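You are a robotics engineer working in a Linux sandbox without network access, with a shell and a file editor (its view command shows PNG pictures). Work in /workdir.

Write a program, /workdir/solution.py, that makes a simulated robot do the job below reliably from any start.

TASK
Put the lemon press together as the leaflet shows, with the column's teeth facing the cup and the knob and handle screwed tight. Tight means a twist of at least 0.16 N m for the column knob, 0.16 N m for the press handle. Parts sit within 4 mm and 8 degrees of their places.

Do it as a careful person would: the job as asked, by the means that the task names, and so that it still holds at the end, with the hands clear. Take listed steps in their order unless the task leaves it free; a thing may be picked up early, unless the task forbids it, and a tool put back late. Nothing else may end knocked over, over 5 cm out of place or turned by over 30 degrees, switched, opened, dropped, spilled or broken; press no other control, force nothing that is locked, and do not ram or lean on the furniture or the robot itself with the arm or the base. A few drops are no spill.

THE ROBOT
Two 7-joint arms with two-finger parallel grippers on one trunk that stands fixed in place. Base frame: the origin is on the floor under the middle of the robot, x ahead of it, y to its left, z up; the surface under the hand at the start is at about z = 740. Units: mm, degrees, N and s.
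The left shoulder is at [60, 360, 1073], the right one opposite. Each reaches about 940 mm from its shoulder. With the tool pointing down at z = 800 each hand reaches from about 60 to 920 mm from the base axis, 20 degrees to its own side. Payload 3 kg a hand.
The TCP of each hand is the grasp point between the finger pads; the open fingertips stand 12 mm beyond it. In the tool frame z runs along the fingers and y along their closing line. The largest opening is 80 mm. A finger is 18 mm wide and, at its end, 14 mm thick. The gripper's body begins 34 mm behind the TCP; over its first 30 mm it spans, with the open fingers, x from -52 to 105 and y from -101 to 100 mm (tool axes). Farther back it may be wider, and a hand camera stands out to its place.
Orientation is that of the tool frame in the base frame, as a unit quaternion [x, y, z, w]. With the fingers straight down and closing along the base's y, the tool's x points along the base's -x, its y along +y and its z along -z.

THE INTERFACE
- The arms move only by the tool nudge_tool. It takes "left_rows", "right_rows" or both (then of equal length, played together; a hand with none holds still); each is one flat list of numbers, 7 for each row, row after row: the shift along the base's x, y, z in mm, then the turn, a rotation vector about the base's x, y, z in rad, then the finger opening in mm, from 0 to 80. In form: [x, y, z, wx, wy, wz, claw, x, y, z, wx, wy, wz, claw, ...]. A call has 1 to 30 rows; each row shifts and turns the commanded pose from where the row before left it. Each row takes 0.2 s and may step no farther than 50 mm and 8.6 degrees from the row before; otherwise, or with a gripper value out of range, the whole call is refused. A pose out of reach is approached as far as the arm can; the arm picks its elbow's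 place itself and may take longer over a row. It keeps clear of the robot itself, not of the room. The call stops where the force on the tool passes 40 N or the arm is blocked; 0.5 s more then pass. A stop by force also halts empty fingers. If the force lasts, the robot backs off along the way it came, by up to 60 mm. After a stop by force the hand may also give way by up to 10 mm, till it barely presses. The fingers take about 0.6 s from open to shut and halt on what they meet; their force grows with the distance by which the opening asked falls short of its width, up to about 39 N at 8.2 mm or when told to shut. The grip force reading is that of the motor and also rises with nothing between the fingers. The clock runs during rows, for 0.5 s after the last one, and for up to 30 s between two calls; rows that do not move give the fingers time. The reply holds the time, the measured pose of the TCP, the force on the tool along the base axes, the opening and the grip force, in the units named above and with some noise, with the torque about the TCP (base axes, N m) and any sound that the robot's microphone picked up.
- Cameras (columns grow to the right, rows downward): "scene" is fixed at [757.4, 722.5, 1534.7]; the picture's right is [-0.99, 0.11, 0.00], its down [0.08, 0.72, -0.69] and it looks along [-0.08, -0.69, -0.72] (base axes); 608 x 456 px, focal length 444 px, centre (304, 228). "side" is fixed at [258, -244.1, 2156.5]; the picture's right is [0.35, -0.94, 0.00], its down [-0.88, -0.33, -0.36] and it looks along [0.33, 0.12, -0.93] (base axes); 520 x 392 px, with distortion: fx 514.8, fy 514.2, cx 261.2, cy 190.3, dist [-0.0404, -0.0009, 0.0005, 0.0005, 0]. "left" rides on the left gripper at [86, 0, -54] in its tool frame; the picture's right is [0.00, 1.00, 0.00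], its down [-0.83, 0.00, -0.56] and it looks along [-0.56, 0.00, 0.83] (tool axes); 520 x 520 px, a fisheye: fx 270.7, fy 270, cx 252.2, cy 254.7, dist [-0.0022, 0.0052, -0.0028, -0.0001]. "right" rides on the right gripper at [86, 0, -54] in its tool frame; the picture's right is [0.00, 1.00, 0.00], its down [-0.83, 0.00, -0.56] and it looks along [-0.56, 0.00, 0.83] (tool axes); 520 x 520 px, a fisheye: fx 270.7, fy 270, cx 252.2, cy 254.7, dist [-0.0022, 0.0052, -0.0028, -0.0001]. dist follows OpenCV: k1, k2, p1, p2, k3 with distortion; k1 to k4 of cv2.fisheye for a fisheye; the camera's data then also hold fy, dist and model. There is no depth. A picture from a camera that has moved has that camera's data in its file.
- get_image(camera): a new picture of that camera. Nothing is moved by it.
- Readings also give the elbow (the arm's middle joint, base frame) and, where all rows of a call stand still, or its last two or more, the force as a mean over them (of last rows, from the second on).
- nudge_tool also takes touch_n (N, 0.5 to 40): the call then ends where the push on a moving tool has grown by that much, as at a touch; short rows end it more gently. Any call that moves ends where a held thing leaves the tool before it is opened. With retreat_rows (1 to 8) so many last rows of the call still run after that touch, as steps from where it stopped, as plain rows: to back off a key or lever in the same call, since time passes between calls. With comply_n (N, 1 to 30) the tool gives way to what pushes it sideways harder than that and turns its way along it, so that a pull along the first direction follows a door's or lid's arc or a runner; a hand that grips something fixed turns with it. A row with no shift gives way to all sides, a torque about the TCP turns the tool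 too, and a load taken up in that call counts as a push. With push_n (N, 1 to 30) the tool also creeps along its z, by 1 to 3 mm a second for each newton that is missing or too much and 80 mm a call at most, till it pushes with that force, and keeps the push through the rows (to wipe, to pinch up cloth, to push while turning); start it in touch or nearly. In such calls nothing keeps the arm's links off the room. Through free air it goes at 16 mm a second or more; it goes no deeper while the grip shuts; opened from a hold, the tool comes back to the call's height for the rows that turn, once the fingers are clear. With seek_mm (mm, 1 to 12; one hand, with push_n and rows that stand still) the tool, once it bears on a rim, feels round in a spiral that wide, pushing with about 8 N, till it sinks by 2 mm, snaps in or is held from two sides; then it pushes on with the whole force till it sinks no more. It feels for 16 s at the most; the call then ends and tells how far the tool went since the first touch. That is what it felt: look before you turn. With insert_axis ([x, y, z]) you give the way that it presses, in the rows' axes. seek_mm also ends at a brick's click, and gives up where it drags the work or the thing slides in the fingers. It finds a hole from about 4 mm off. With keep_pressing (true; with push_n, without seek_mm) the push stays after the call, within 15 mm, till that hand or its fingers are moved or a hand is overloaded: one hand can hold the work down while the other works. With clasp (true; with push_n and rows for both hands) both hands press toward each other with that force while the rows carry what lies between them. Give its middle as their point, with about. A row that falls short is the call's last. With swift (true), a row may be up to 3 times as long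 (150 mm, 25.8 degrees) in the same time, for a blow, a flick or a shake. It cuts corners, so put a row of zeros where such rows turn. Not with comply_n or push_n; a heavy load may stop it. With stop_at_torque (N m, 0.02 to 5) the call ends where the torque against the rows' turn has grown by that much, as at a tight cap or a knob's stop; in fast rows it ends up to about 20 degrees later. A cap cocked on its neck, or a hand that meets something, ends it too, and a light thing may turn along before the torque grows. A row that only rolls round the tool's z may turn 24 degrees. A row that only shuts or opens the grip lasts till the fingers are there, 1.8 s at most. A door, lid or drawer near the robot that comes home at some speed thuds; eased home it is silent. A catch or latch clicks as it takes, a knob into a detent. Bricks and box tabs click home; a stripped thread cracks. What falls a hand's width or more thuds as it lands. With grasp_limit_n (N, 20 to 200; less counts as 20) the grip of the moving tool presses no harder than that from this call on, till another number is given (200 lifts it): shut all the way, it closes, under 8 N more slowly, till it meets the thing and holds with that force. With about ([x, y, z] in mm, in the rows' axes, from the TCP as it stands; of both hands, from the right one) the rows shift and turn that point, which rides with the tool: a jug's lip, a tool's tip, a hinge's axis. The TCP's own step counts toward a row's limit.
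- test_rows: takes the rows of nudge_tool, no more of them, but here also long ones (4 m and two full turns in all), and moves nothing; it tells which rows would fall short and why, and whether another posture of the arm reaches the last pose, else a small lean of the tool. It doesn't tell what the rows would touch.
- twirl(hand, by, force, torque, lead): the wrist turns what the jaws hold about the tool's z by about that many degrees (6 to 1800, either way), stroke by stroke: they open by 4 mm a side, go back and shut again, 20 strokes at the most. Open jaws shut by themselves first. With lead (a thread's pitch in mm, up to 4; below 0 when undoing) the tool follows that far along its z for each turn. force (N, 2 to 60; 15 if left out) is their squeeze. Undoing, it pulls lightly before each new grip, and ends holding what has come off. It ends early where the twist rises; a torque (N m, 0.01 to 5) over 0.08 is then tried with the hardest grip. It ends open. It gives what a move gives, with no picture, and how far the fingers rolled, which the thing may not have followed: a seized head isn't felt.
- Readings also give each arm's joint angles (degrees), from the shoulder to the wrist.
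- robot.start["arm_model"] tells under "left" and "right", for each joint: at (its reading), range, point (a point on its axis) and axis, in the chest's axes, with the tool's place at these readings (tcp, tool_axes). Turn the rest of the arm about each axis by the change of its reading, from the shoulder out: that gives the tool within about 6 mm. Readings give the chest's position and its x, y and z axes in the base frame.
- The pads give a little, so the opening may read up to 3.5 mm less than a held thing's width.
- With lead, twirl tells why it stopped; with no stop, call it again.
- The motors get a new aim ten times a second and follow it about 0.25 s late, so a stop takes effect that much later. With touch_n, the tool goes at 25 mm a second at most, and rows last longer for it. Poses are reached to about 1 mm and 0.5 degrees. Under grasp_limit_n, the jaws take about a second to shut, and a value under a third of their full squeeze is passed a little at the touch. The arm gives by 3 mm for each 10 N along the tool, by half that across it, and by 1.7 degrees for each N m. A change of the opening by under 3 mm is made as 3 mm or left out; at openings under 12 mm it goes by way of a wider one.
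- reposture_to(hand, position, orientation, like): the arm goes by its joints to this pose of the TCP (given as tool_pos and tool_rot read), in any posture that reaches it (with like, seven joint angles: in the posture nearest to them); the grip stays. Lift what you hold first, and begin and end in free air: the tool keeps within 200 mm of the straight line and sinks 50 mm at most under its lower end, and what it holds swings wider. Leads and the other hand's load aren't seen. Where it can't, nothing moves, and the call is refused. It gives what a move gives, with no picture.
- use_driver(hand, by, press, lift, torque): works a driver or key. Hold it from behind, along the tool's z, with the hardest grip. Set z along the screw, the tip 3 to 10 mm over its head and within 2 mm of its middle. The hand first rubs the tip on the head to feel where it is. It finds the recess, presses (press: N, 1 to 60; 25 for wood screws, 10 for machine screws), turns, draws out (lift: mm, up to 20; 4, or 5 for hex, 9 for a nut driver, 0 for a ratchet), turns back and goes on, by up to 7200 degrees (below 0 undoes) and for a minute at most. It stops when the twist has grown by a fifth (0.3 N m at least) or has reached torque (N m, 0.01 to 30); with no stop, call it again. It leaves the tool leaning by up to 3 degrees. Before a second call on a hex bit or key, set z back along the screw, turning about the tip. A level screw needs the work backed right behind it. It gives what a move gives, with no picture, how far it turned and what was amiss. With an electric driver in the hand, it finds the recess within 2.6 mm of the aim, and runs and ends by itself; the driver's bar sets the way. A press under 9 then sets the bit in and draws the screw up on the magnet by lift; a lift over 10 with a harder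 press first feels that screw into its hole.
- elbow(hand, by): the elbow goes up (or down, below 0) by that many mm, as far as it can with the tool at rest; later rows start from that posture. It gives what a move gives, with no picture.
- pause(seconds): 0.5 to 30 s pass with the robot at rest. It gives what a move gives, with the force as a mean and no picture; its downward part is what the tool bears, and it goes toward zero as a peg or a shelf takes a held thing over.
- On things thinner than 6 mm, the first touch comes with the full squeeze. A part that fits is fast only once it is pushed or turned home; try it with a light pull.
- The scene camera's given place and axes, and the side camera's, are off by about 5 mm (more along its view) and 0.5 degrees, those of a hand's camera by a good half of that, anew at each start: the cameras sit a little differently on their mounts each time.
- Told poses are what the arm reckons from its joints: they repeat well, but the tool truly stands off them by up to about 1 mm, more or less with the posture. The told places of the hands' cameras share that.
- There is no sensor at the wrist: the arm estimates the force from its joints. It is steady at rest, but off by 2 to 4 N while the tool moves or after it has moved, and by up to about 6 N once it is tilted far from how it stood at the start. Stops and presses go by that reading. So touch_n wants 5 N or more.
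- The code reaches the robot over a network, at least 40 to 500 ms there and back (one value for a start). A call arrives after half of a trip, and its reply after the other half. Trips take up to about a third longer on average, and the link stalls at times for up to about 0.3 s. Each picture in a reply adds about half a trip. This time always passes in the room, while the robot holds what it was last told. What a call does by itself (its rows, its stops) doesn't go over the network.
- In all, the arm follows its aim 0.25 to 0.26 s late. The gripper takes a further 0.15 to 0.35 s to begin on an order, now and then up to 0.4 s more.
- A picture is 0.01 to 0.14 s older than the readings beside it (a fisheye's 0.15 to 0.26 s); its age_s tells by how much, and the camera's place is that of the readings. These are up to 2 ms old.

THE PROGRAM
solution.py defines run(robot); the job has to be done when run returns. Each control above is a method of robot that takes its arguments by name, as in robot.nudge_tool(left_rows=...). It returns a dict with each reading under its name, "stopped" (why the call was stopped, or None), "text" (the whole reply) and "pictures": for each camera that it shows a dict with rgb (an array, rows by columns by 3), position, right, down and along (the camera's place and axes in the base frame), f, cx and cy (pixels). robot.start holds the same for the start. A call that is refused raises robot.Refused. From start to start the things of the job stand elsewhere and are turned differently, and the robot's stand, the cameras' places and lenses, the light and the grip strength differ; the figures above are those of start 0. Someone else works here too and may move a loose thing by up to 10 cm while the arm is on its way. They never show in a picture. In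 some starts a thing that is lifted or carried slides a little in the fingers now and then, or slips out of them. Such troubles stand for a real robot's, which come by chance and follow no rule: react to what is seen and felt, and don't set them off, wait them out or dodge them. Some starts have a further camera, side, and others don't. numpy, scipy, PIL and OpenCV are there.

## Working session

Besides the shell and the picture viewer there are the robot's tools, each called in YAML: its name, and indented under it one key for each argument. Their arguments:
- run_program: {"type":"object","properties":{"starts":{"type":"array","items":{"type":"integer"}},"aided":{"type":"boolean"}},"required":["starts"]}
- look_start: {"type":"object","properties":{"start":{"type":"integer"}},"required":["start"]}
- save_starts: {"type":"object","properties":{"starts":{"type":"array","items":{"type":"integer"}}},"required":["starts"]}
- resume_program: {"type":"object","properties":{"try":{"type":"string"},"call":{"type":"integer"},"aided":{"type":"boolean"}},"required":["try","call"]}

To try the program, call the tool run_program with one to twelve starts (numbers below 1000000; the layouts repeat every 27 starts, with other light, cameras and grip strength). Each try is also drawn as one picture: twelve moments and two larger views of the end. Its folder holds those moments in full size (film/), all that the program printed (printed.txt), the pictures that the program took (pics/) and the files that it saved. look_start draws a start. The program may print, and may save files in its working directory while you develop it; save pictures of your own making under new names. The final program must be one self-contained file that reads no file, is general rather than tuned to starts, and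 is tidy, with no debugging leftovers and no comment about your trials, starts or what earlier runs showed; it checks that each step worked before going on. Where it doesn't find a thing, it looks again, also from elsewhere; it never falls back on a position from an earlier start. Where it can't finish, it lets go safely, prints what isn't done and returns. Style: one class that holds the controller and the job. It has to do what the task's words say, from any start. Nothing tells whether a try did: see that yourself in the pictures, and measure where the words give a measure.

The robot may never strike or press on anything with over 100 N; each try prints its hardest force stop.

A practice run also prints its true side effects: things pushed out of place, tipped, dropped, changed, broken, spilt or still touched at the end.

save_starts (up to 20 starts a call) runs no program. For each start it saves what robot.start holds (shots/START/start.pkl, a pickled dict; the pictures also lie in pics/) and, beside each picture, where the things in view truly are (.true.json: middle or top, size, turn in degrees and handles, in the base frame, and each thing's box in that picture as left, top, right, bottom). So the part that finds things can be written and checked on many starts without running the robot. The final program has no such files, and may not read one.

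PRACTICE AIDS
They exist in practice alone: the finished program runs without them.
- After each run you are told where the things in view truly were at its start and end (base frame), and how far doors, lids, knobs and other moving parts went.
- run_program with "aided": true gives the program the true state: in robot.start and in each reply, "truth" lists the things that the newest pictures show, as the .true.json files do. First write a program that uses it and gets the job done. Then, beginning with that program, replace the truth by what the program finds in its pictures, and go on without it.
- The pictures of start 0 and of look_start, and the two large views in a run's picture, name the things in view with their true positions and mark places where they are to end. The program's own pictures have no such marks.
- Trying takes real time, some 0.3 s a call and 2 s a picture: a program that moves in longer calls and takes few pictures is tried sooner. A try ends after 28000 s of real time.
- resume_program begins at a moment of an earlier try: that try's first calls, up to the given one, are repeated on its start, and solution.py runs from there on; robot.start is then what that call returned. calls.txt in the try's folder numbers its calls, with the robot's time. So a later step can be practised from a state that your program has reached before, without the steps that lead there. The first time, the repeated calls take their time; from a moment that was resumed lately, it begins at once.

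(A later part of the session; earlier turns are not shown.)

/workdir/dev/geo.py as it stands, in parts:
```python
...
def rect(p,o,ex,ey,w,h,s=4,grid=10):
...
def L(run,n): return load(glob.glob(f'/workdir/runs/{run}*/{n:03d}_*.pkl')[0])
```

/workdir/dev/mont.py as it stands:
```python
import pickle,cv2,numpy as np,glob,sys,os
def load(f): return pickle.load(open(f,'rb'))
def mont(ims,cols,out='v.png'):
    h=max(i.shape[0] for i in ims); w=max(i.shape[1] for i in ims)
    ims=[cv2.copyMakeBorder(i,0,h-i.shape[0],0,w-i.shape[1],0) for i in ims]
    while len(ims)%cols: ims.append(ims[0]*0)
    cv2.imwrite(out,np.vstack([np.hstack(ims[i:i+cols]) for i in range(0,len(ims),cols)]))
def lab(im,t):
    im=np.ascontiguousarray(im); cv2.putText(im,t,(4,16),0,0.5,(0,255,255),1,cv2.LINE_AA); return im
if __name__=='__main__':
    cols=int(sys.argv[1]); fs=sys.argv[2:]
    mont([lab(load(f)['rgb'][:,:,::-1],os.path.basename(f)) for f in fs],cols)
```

```bash
cd /workdir && cat > dev/sv.py <<'EOF'
import sys,glob; sys.path.insert(0,'/workdir/dev')
from mont import *
def rundir(s): return glob.glob(f'/workdir/runs/01[567]_start{s}')[0]
if __name__=='__main__':
    ims=[]
    for s in range(0,27):
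        d=rundir(s); p=load(d+('/000_left.pkl' if s%2 else '/005_right.pkl'))
        ims.append(lab(cv2.resize(p['rgb'][:470,:,::-1],None,fx=.6,fy=.6,interpolation=cv2.INTER_AREA),str(s)))
        st=load(d+'/start.pkl'); print(s,st['left_tool_rot'],st['right_tool_rot'],st['left_finger_gap'],st['chest position'],end='; ')
    mont(ims,6)
EOF
python3 dev/sv.py
```

```text
0 [0.0, 1.0, 0.0, 0.0] [0.0, 1.0, 0.0, 0.0] 80.1 [-0.0, -0.1, 1073.1]; 1 [0.0, 1.0, 0.0, -0.002] [0.0, 1.0, 0.0, 0.0] 80.1 [-0.0, 0.2, 1073.0]; 2 [0.0, 1.0, 0.0, 0.0] [0.0, 1.0, 0.0, 0.0] 80.0 [0.0, -0.1, 1073.0]; 3 [-0.001, 1.0, 0.0, 0.0] [0.0, 1.0, 0.0, 0.0] 80.1 [-0.3, 0.1, 1073.1]; 4 [0.0, 1.0, 0.0, 0.0] [0.0, 1.0, 0.0, 0.0] 79.9 [-0.3, 0.0, 1073.1]; 5 [0.0, 1.0, 0.0, 0.0] [-0.001, 1.0, 0.0, 0.0] 80.0 [0.2, 0.0, 1073.2]; 6 [0.0, 1.0, 0.0, 0.0] [0.0, 1.0, 0.0, 0.0] 79.9 [0.0, -0.0, 1072.8]; 7 [0.0, 1.0, 0.0, -0.001] [0.0, 1.0, 0.0, 0.0] 80.0 [0.1, -0.0, 1073.1]; 8 [-0.003, 1.0, 0.001, 0.003] [0.0, 1.0, 0.0, 0.0] 80.0 [-0.1, -0.0, 1072.9]; 9 [0.0, 1.0, 0.0, 0.0] [0.0, 1.0, 0.0, 0.0] 80.0 [-0.0, -0.2, 1073.1]; 10 [0.0, 1.0, 0.0, 0.0] [0.0, 1.0, 0.0, 0.0] 80.0 [-0.0, 0.1, 1073.0]; 11 [-0.001, 1.0, 0.0, 0.0] [0.0, 1.0, 0.0, 0.0] 79.9 [0.0, 0.0, 1072.8]; 12 [0.0, 1.0, 0.0, 0.0] [0.001, 1.0, 0.0, 0.0] 80.0 [0.2, -0.1, 1073.1]; 13 [0.003, 1.0, 0.0, 0.0] [0.0, 1.0, 0.0, 0.0] 80.0 [0.1, 0.0, 1073.1]; 14 [0.0, 1.0, 0.0, 0.0] [0.0, 1.0, 0.0, 0.001] 79.9 [-0.1, -0.1, 1073.0]; 15 [-0.002, 1.0, 0.0, 0.001] [0.001, 1.0, 0.0, 0.0] 80.0 [-0.2, -0.0, 1073.0]; 16 [0.003, 1.0, 0.0, 0.001] [0.002, 1.0, 0.0, -0.002] 80.0 [0.0, 0.0, 1073.1]; 17 [0.001, 1.0, 0.0, -0.001] [0.001, 1.0, 0.0, 0.0] 80.0 [0.1, -0.1, 1073.0]; 18 [0.0, 1.0, 0.0, 0.0] [0.0, 1.0, 0.0, 0.0] 80.1 [0.1, 0.1, 1073.0]; 19 [0.0, 1.0, 0.0, 0.0] [-0.001, 1.0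, 0.0, 0.0] 80.1 [0.1, -0.1, 1073.1]; 20 [-0.001, 1.0, 0.0, 0.0] [0.001, 1.0, 0.0, 0.0] 79.9 [-0.1, 0.1, 1073.1]; 21 [0.0, 1.0, 0.0, 0.0] [0.0, 1.0, 0.0, 0.0] 79.9 [-0.1, -0.1, 1073.0]; 22 [0.0, 1.0, 0.0, 0.0] [0.0, 1.0, 0.0, 0.0] 79.9 [-0.2, 0.0, 1072.9]; 23 [0.002, 1.0, 0.0, 0.001] [-0.001, 1.0, -0.001, 0.0] 80.0 [-0.0, -0.0, 1073.0]; 24 [0.0, 1.0, 0.0, 0.0] [0.0, 1.0, 0.0, 0.0] 79.9 [0.0, -0.1, 1073.1]; 25 [0.0, 1.0, 0.0, 0.0] [-0.001, 1.0, 0.0, 0.0] 80.0 [0.0, -0.2, 1073.0]; 26 [0.0, 1.0, 0.0, 0.0] [0.0, 1.0, 0.0, 0.0] 79.9 [-0.2, -0.1, 1072.9]; 
```

View /workdir/v.png

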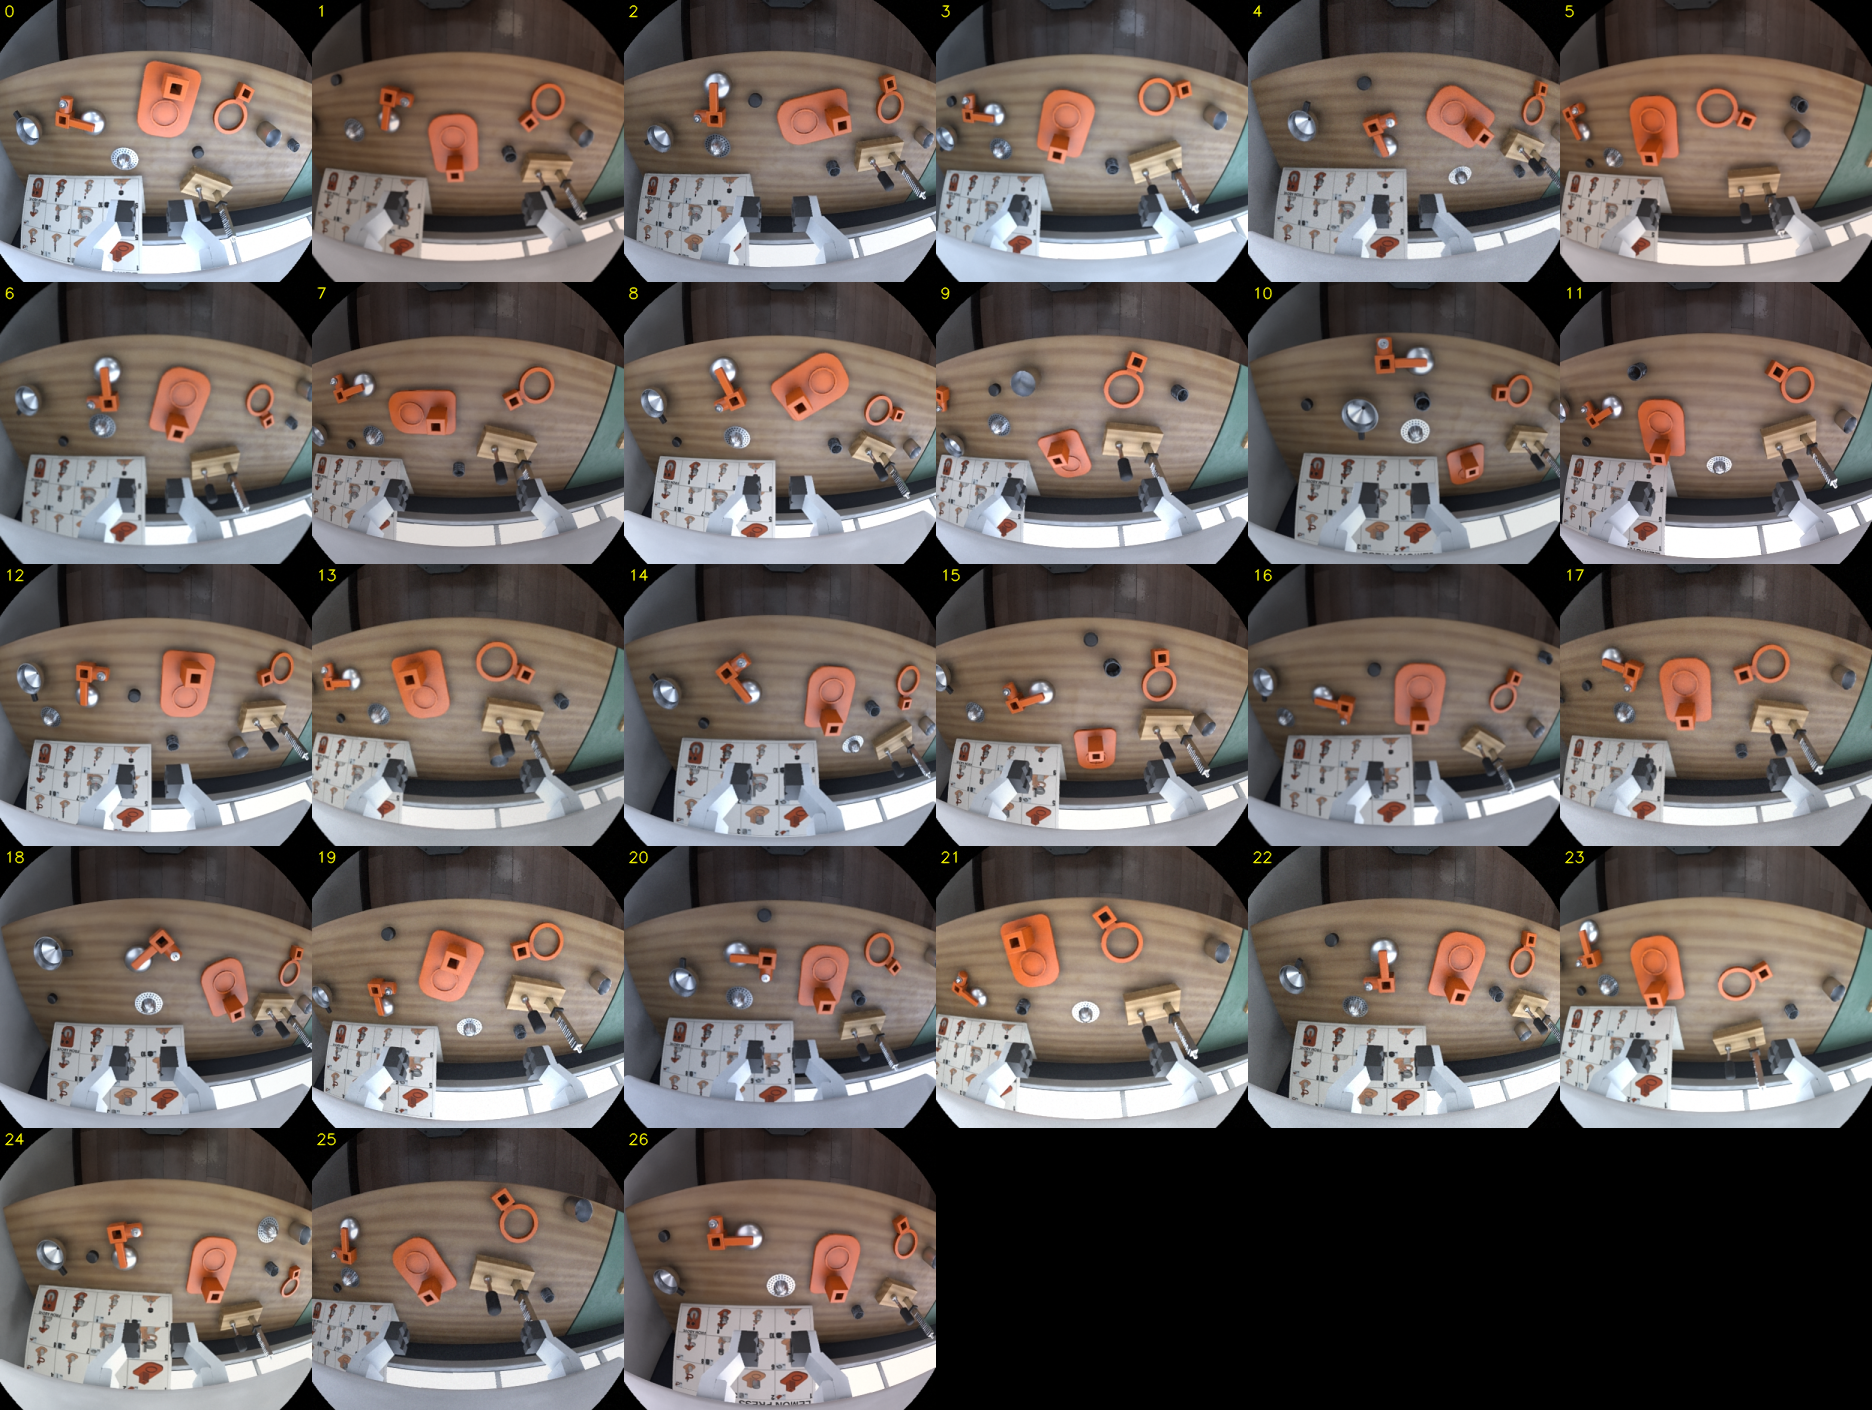

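```bash
cd /workdir && cat > dev/z1.py <<'EOF'
from sv import *
ims=[]
for s,n in [(0,'000_left'),(0,'003_right'),(1,'005_right'),(10,'002_left'),(16,'004_left'),(21,'001_right')]:
    p=load(rundir(s)+f'/{n}.pkl'); im=p['rgb'][300:480,20:500,::-1]
    ims.append(lab(cv2.resize(im,None,fx=2,fy=2,interpolation=cv2.INTER_CUBIC),f"{s} {p['gap']}"))
mont(ims,2)
ims=[lab(load(f)['rgb'][:,:,::-1],os.path.basename(f)) for f in sorted(glob.glob('/workdir/runs/006_start4/00[0-5]*.pkl'))]
mont(ims,3,'v2.png')
EOF
python3 dev/z1.py
```

```text
(no output)
```

View /workdir/v.png

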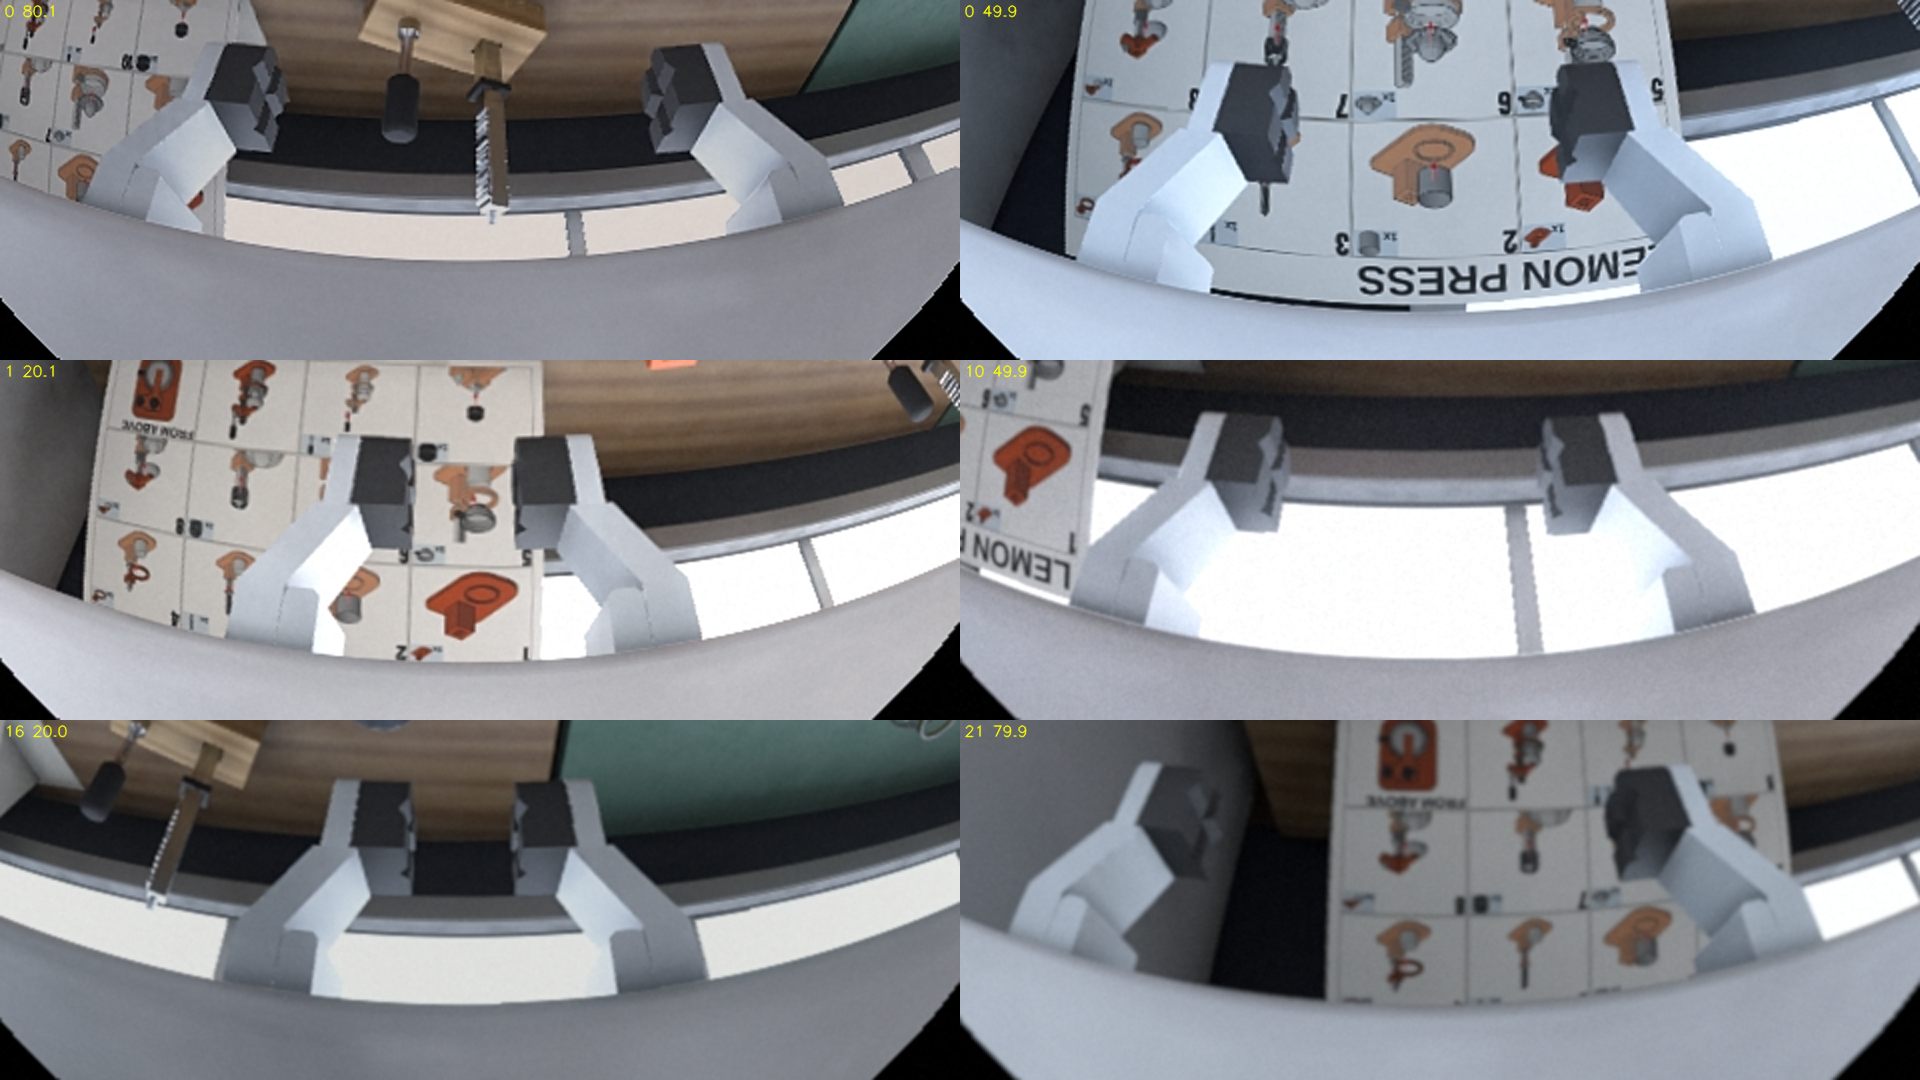

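View /workdir/v2.png

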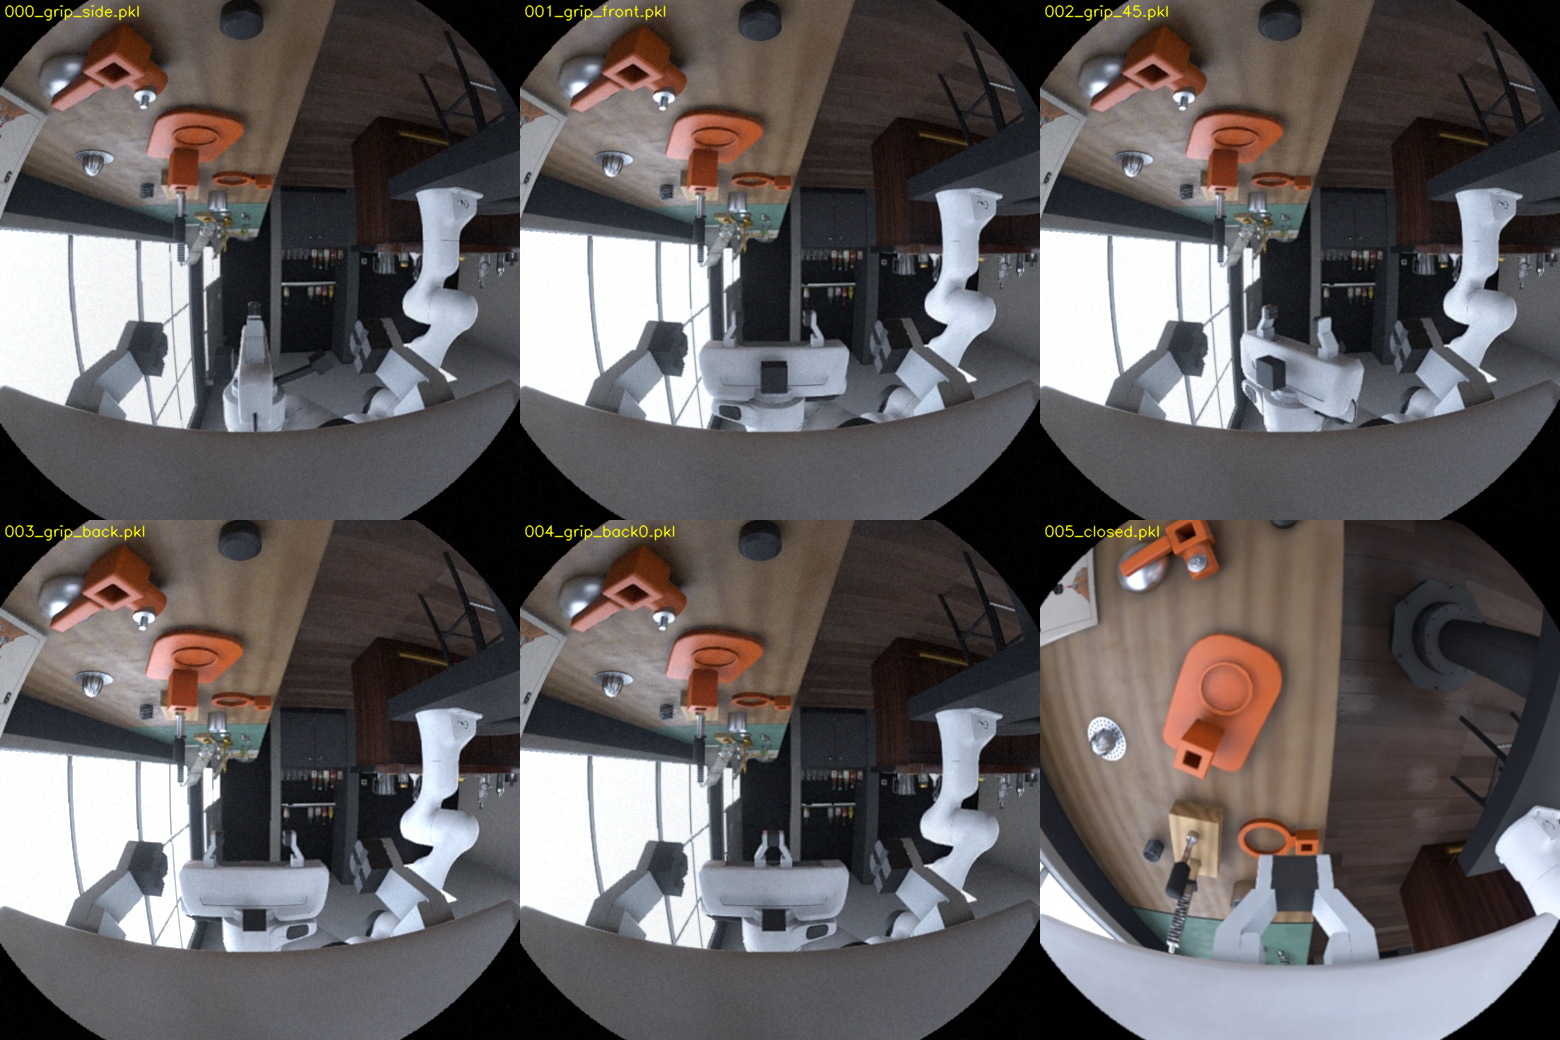

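```bash
cd /workdir && head -14 runs/006_start4/printed.txt | cut -c1-120; cat dev/e3.py | head -20
```

```text
 t=5.1 right p=[ 599.1 -190.7  949. ] rpy=[ -0.1 -56.1  90.1] F=[0.2, -1.8, -0.3] T=[0.42, 0.09, -0.01] gap=79.9 gf=0.1 
 t=8.4 left p=[ 600.   60. 1000.] rpy=[  0.1   0.2 -90.3] F=[0.6, -1.3, 1.0] T=[0.02, 0.07, 0.08] gap=79.9 gf=0.0 q=[8.3
 t=10.4 left p=[600.2  59.8 999.7] rpy=[ -0.2  -0.3 -44.6] F=[-0.3, -0.2, 1.0] T=[-0.14, 0.14, 0.05] gap=79.9 gf=0.0 q=[
 t=15.6 left p=[ 600.4   59.9 1000. ] rpy=[ 0.1  0.2 90. ] F=[0.1, -0.9, 1.7] T=[0.05, 0.09, -0.14] gap=79.9 gf=0.0 q=[2
col_a t=30.9 left p=[727.8 346.1 982.8] rpy=[-0.1 -0.2  0.3] F=[0.2, 0.3, 1.3] T=[-0.05, 0.15, -0.05] gap=79.9 gf=0.0 q=
col_b t=34.8 left p=[732.6 345.4 934.4] rpy=[  0.1 -25.   -0. ] F=[0.0, -0.6, 2.0] T=[-0.04, 0.32, 0.12] gap=79.9 gf=0.0
col_c t=39.3 left p=[731.6 345.6 889.1] rpy=[  0.3 -45.2  -0.1] F=[-0.2, 0.3, 2.9] T=[0.15, 0.47, 0.11] gap=79.9 gf=0.0 
col_d t=45.2 left p=[756.6 381.9 934.2] rpy=[ -0.3 -25.  -69.9] F=[1.2, 0.9, 2.3] T=[0.11, 0.18, -0.17] gap=79.9 gf=0.0 
col_e t=50.4 left p=[756.1 383.7 890.3] rpy=[ -0.  -45.  -70.2] F=[1.0, 0.3, 3.1] T=[0.09, 0.15, -0.17] gap=79.9 gf=0.0 
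han_a t=58.0 left p=[712.  272.2 919.1] rpy=[-0.3 -0.1  0.2] F=[-0.8, -0.9, 1.3] T=[0.04, -0.23, -0.01] gap=79.9 gf=0.1 
han_b t=62.9 left p=[728.  272.3 868.3] rpy=[  0.1 -35.2  -0.4] F=[-1.0, -0.5, 1.4] T=[0.2, 0.2, -0.15] gap=79.9 gf=0.0 
def run(robot):
    x=X(robot); T=x.truth
    # gripper shape: right camera looks at left gripper
    x.go('left',[600,60,1000],DOWN)
    x.go('right',[600,-190,950],Rz(90)@Ry(-56)@DOWN) ; x.st('right'); x.pic('right','grip_side')
    x.go('left',None,Rz(-90)@DOWN); x.st('left'); x.pic('right','grip_front')
    x.go('left',None,Rz(-45)@DOWN); x.st('left'); x.pic('right','grip_45')
    x.go('left',None,Rz(0)@DOWN)
    x.go('left',None,Rz(90)@DOWN); x.st('left'); x.pic('right','grip_back')
    x.grip('left',0); x.pic('right','grip_back0'); x.pic('left','closed')
    x.grip('left',30); x.pic('left','g30')
    x.grip('left',80)
    x.go('left',[600,300,1050],DOWN)
    x.go('right',[500,-400,1050],DOWN)
    c=np.array(T['toothed column']['centre']); hd=np.array(T['press handle']['centre'])
    for name,cp,yaw,tilt in (('col_a',c+[-130,0,190],0,0),('col_b',c+[-140,0,100],0,-25),('col_c',c+[-140,0,20],0,-45),('col_d',c+[-50,130,100],-70,-25),('col_e',c+[-50,130,20],-70,-45)):
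        x.go('left',[*x.pose('left')[0][:2],1050])
        R=Rz(yaw)@Ry(tilt)@DOWN
        p=cp-R@CAM
        x.go('left',[p[0],p[1],1050],R)
```

```bash
cd /workdir && cat > dev/z2.py <<'EOF'
from geo import *
ims=[]
X=np.array([1.,0,0]); Z=np.array([0,0,1.])
ims.append(rect(L('006',0),[600,60,1060],-X,Z,260,180,3))
ims.append(rect(L('006',1),[600,60,1060],-X,Z,260,180,3))
ims.append(rect(L('006',1),[600,10,1060],-X,Z,260,180,3))
ims.append(rect(L('006',3),[600,-30,1060],-X,Z,260,180,3))
mont(ims,2)
EOF
cd dev; python3 z2.py; mv v.png ..
```

```text
(no output)
```

View /workdir/v.png

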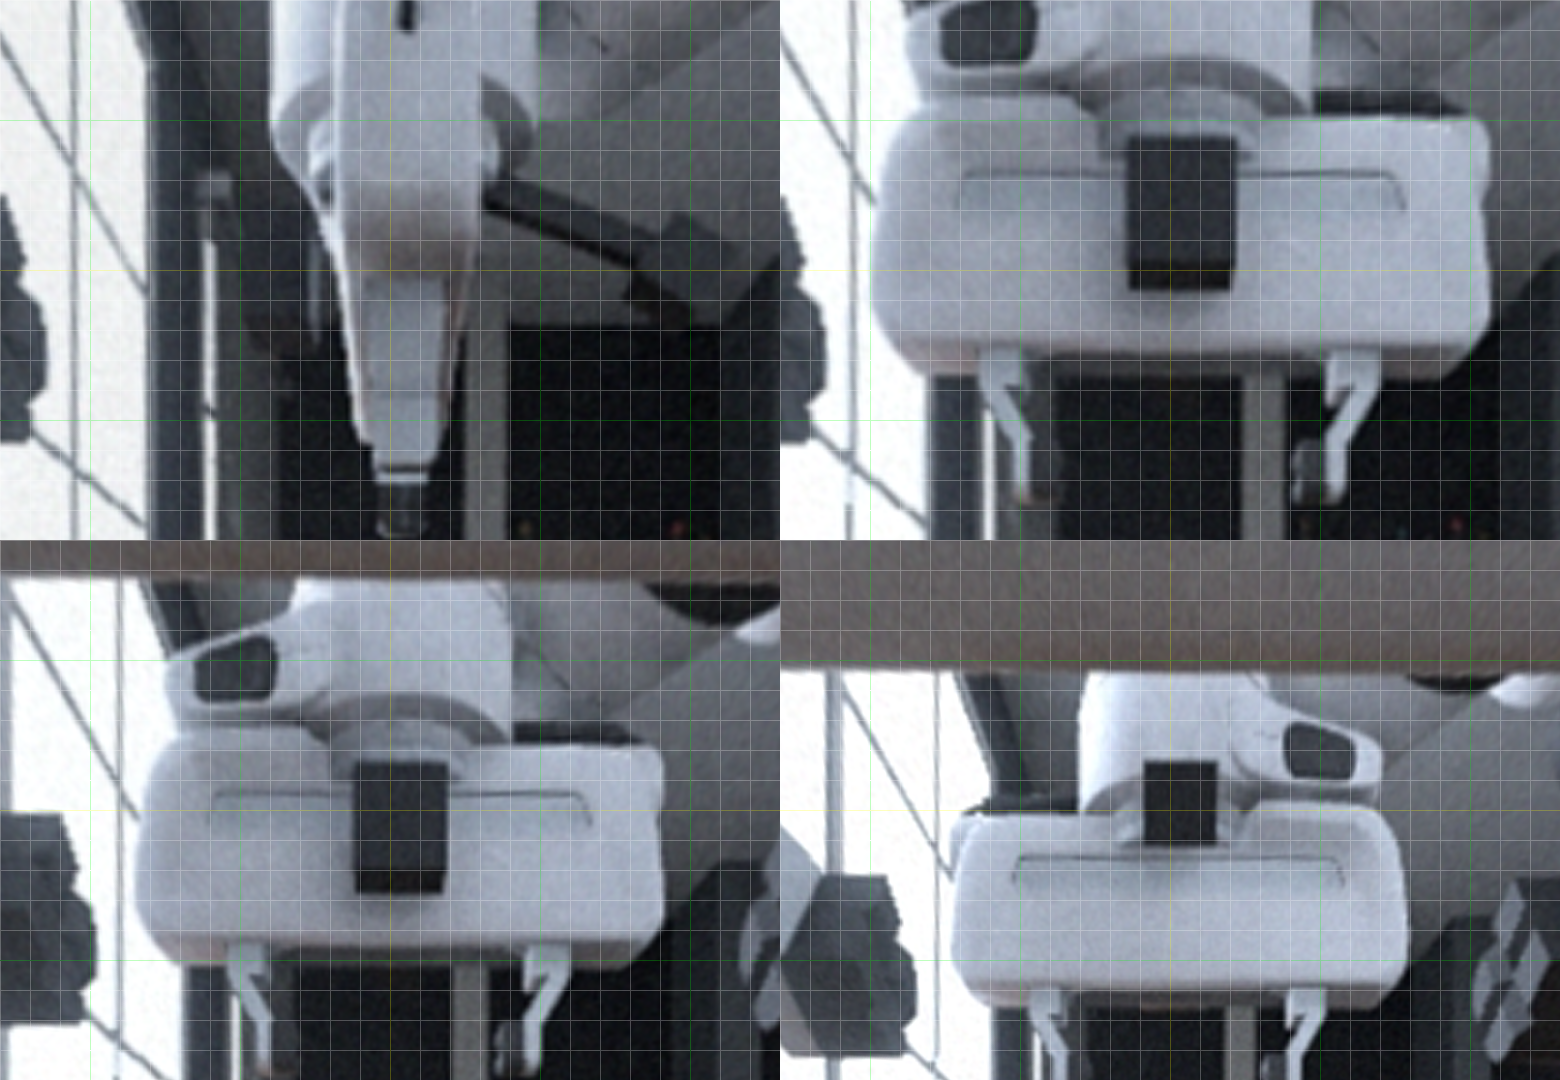

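```bash
cd /workdir && cat > dev/z3.py <<'EOF'
from geo import *
def crop(run,n,cx,cy,r=100,S=600):
    p=L(run,n); im=cv2.copyMakeBorder(p['rgb'][:,:,::-1],200,200,200,200,0)[cy-r+200:cy+r+200,cx-r+200:cx+r+200]
    return lab(cv2.resize(im,(S,S),interpolation=cv2.INTER_CUBIC),f'{run} {n}')
if __name__=='__main__':
    a=sys.argv[1:]; mont([crop(x.split(',')[0],*map(int,x.split(',')[1:])) for x in a],3,'/workdir/v.png')
EOF
cd dev; python3 z3.py 005,12,230,190,130 005,22,260,220,130 005,4,240,220,110 008,0,250,290,140 011,10,250,250,140 011,13,250,290,210
```

```text
(no output)
```

View /workdir/v.png

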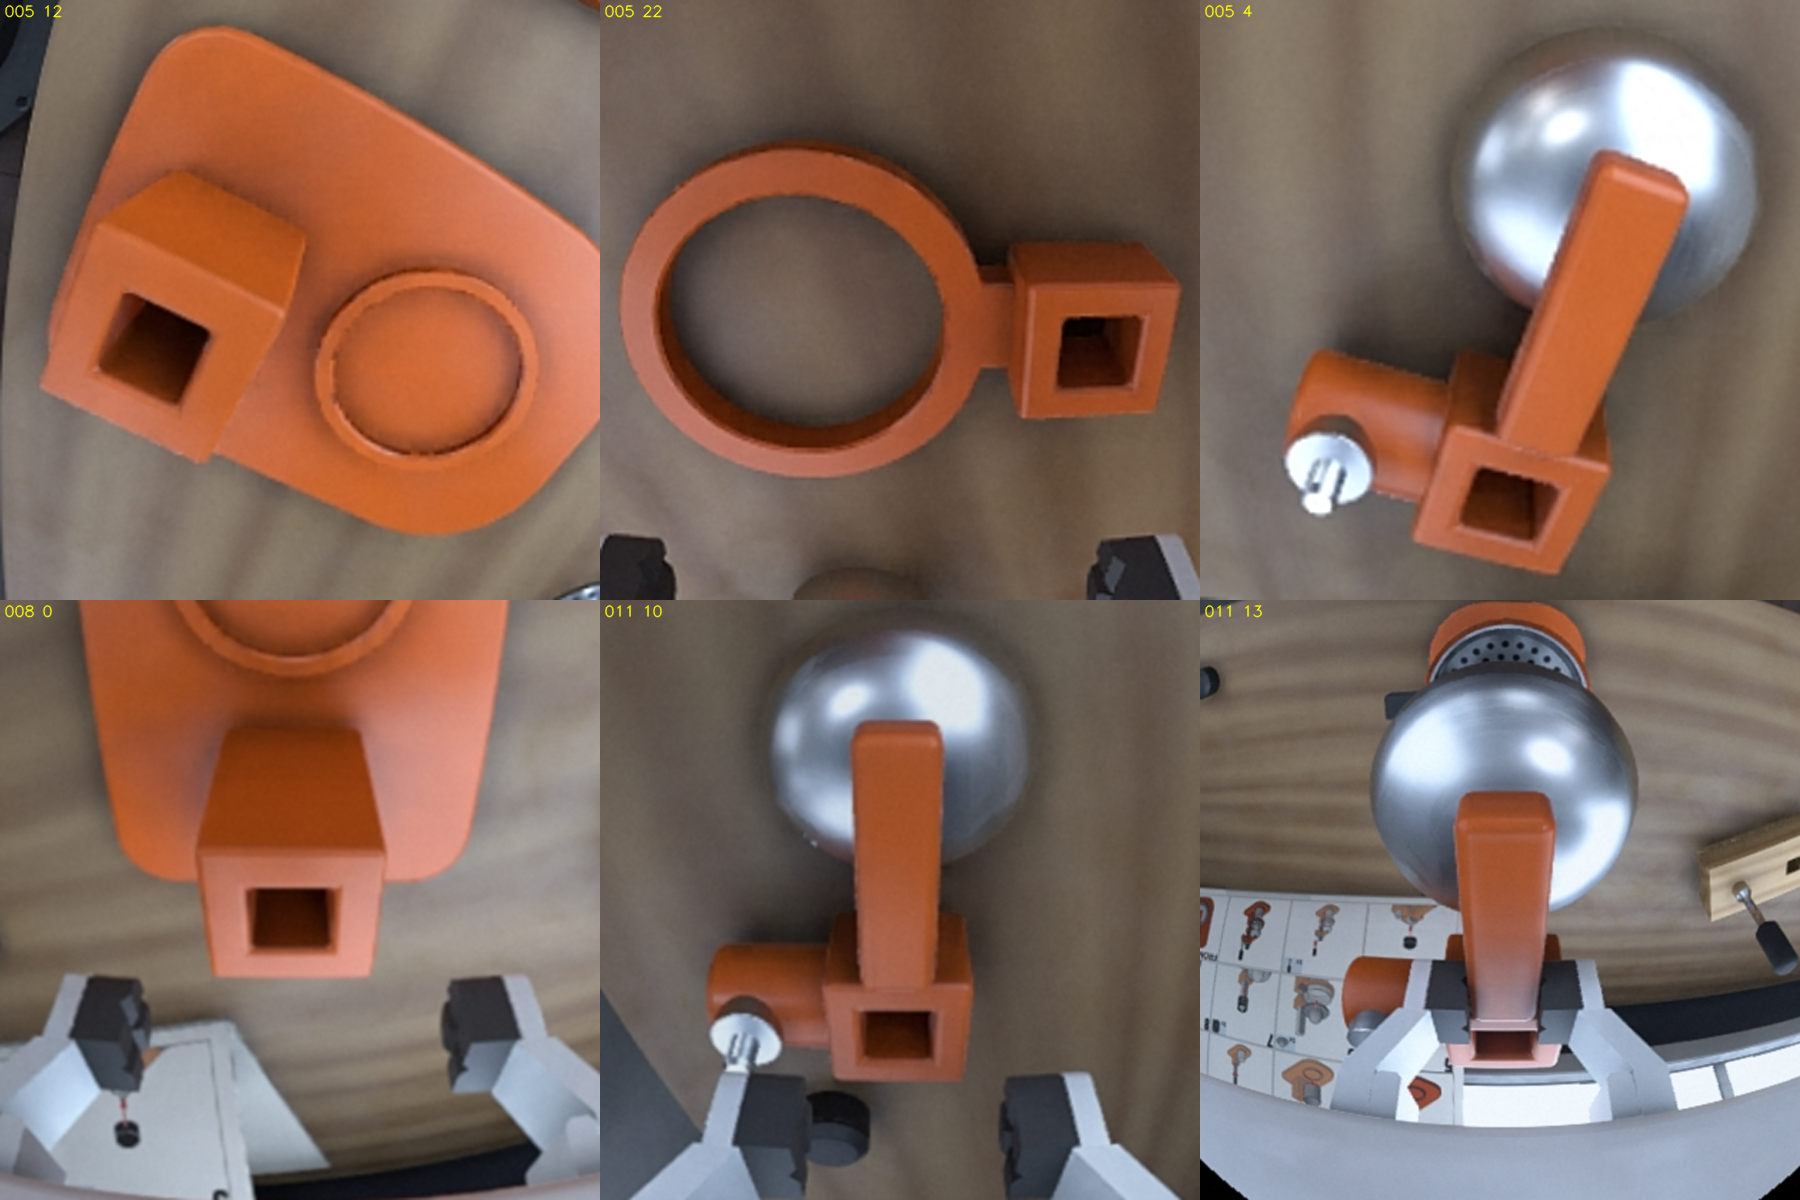

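```bash
cd /workdir/dev; python3 z3.py 006,8,250,250,200 006,11,250,250,200 006,7,250,240,120 008,12,250,300,150 010,37,250,280,170 010,26,250,260,100 010,18,250,280,130 008,26,250,260,130 011,37,250,180,170
```

```text
(no output)
```

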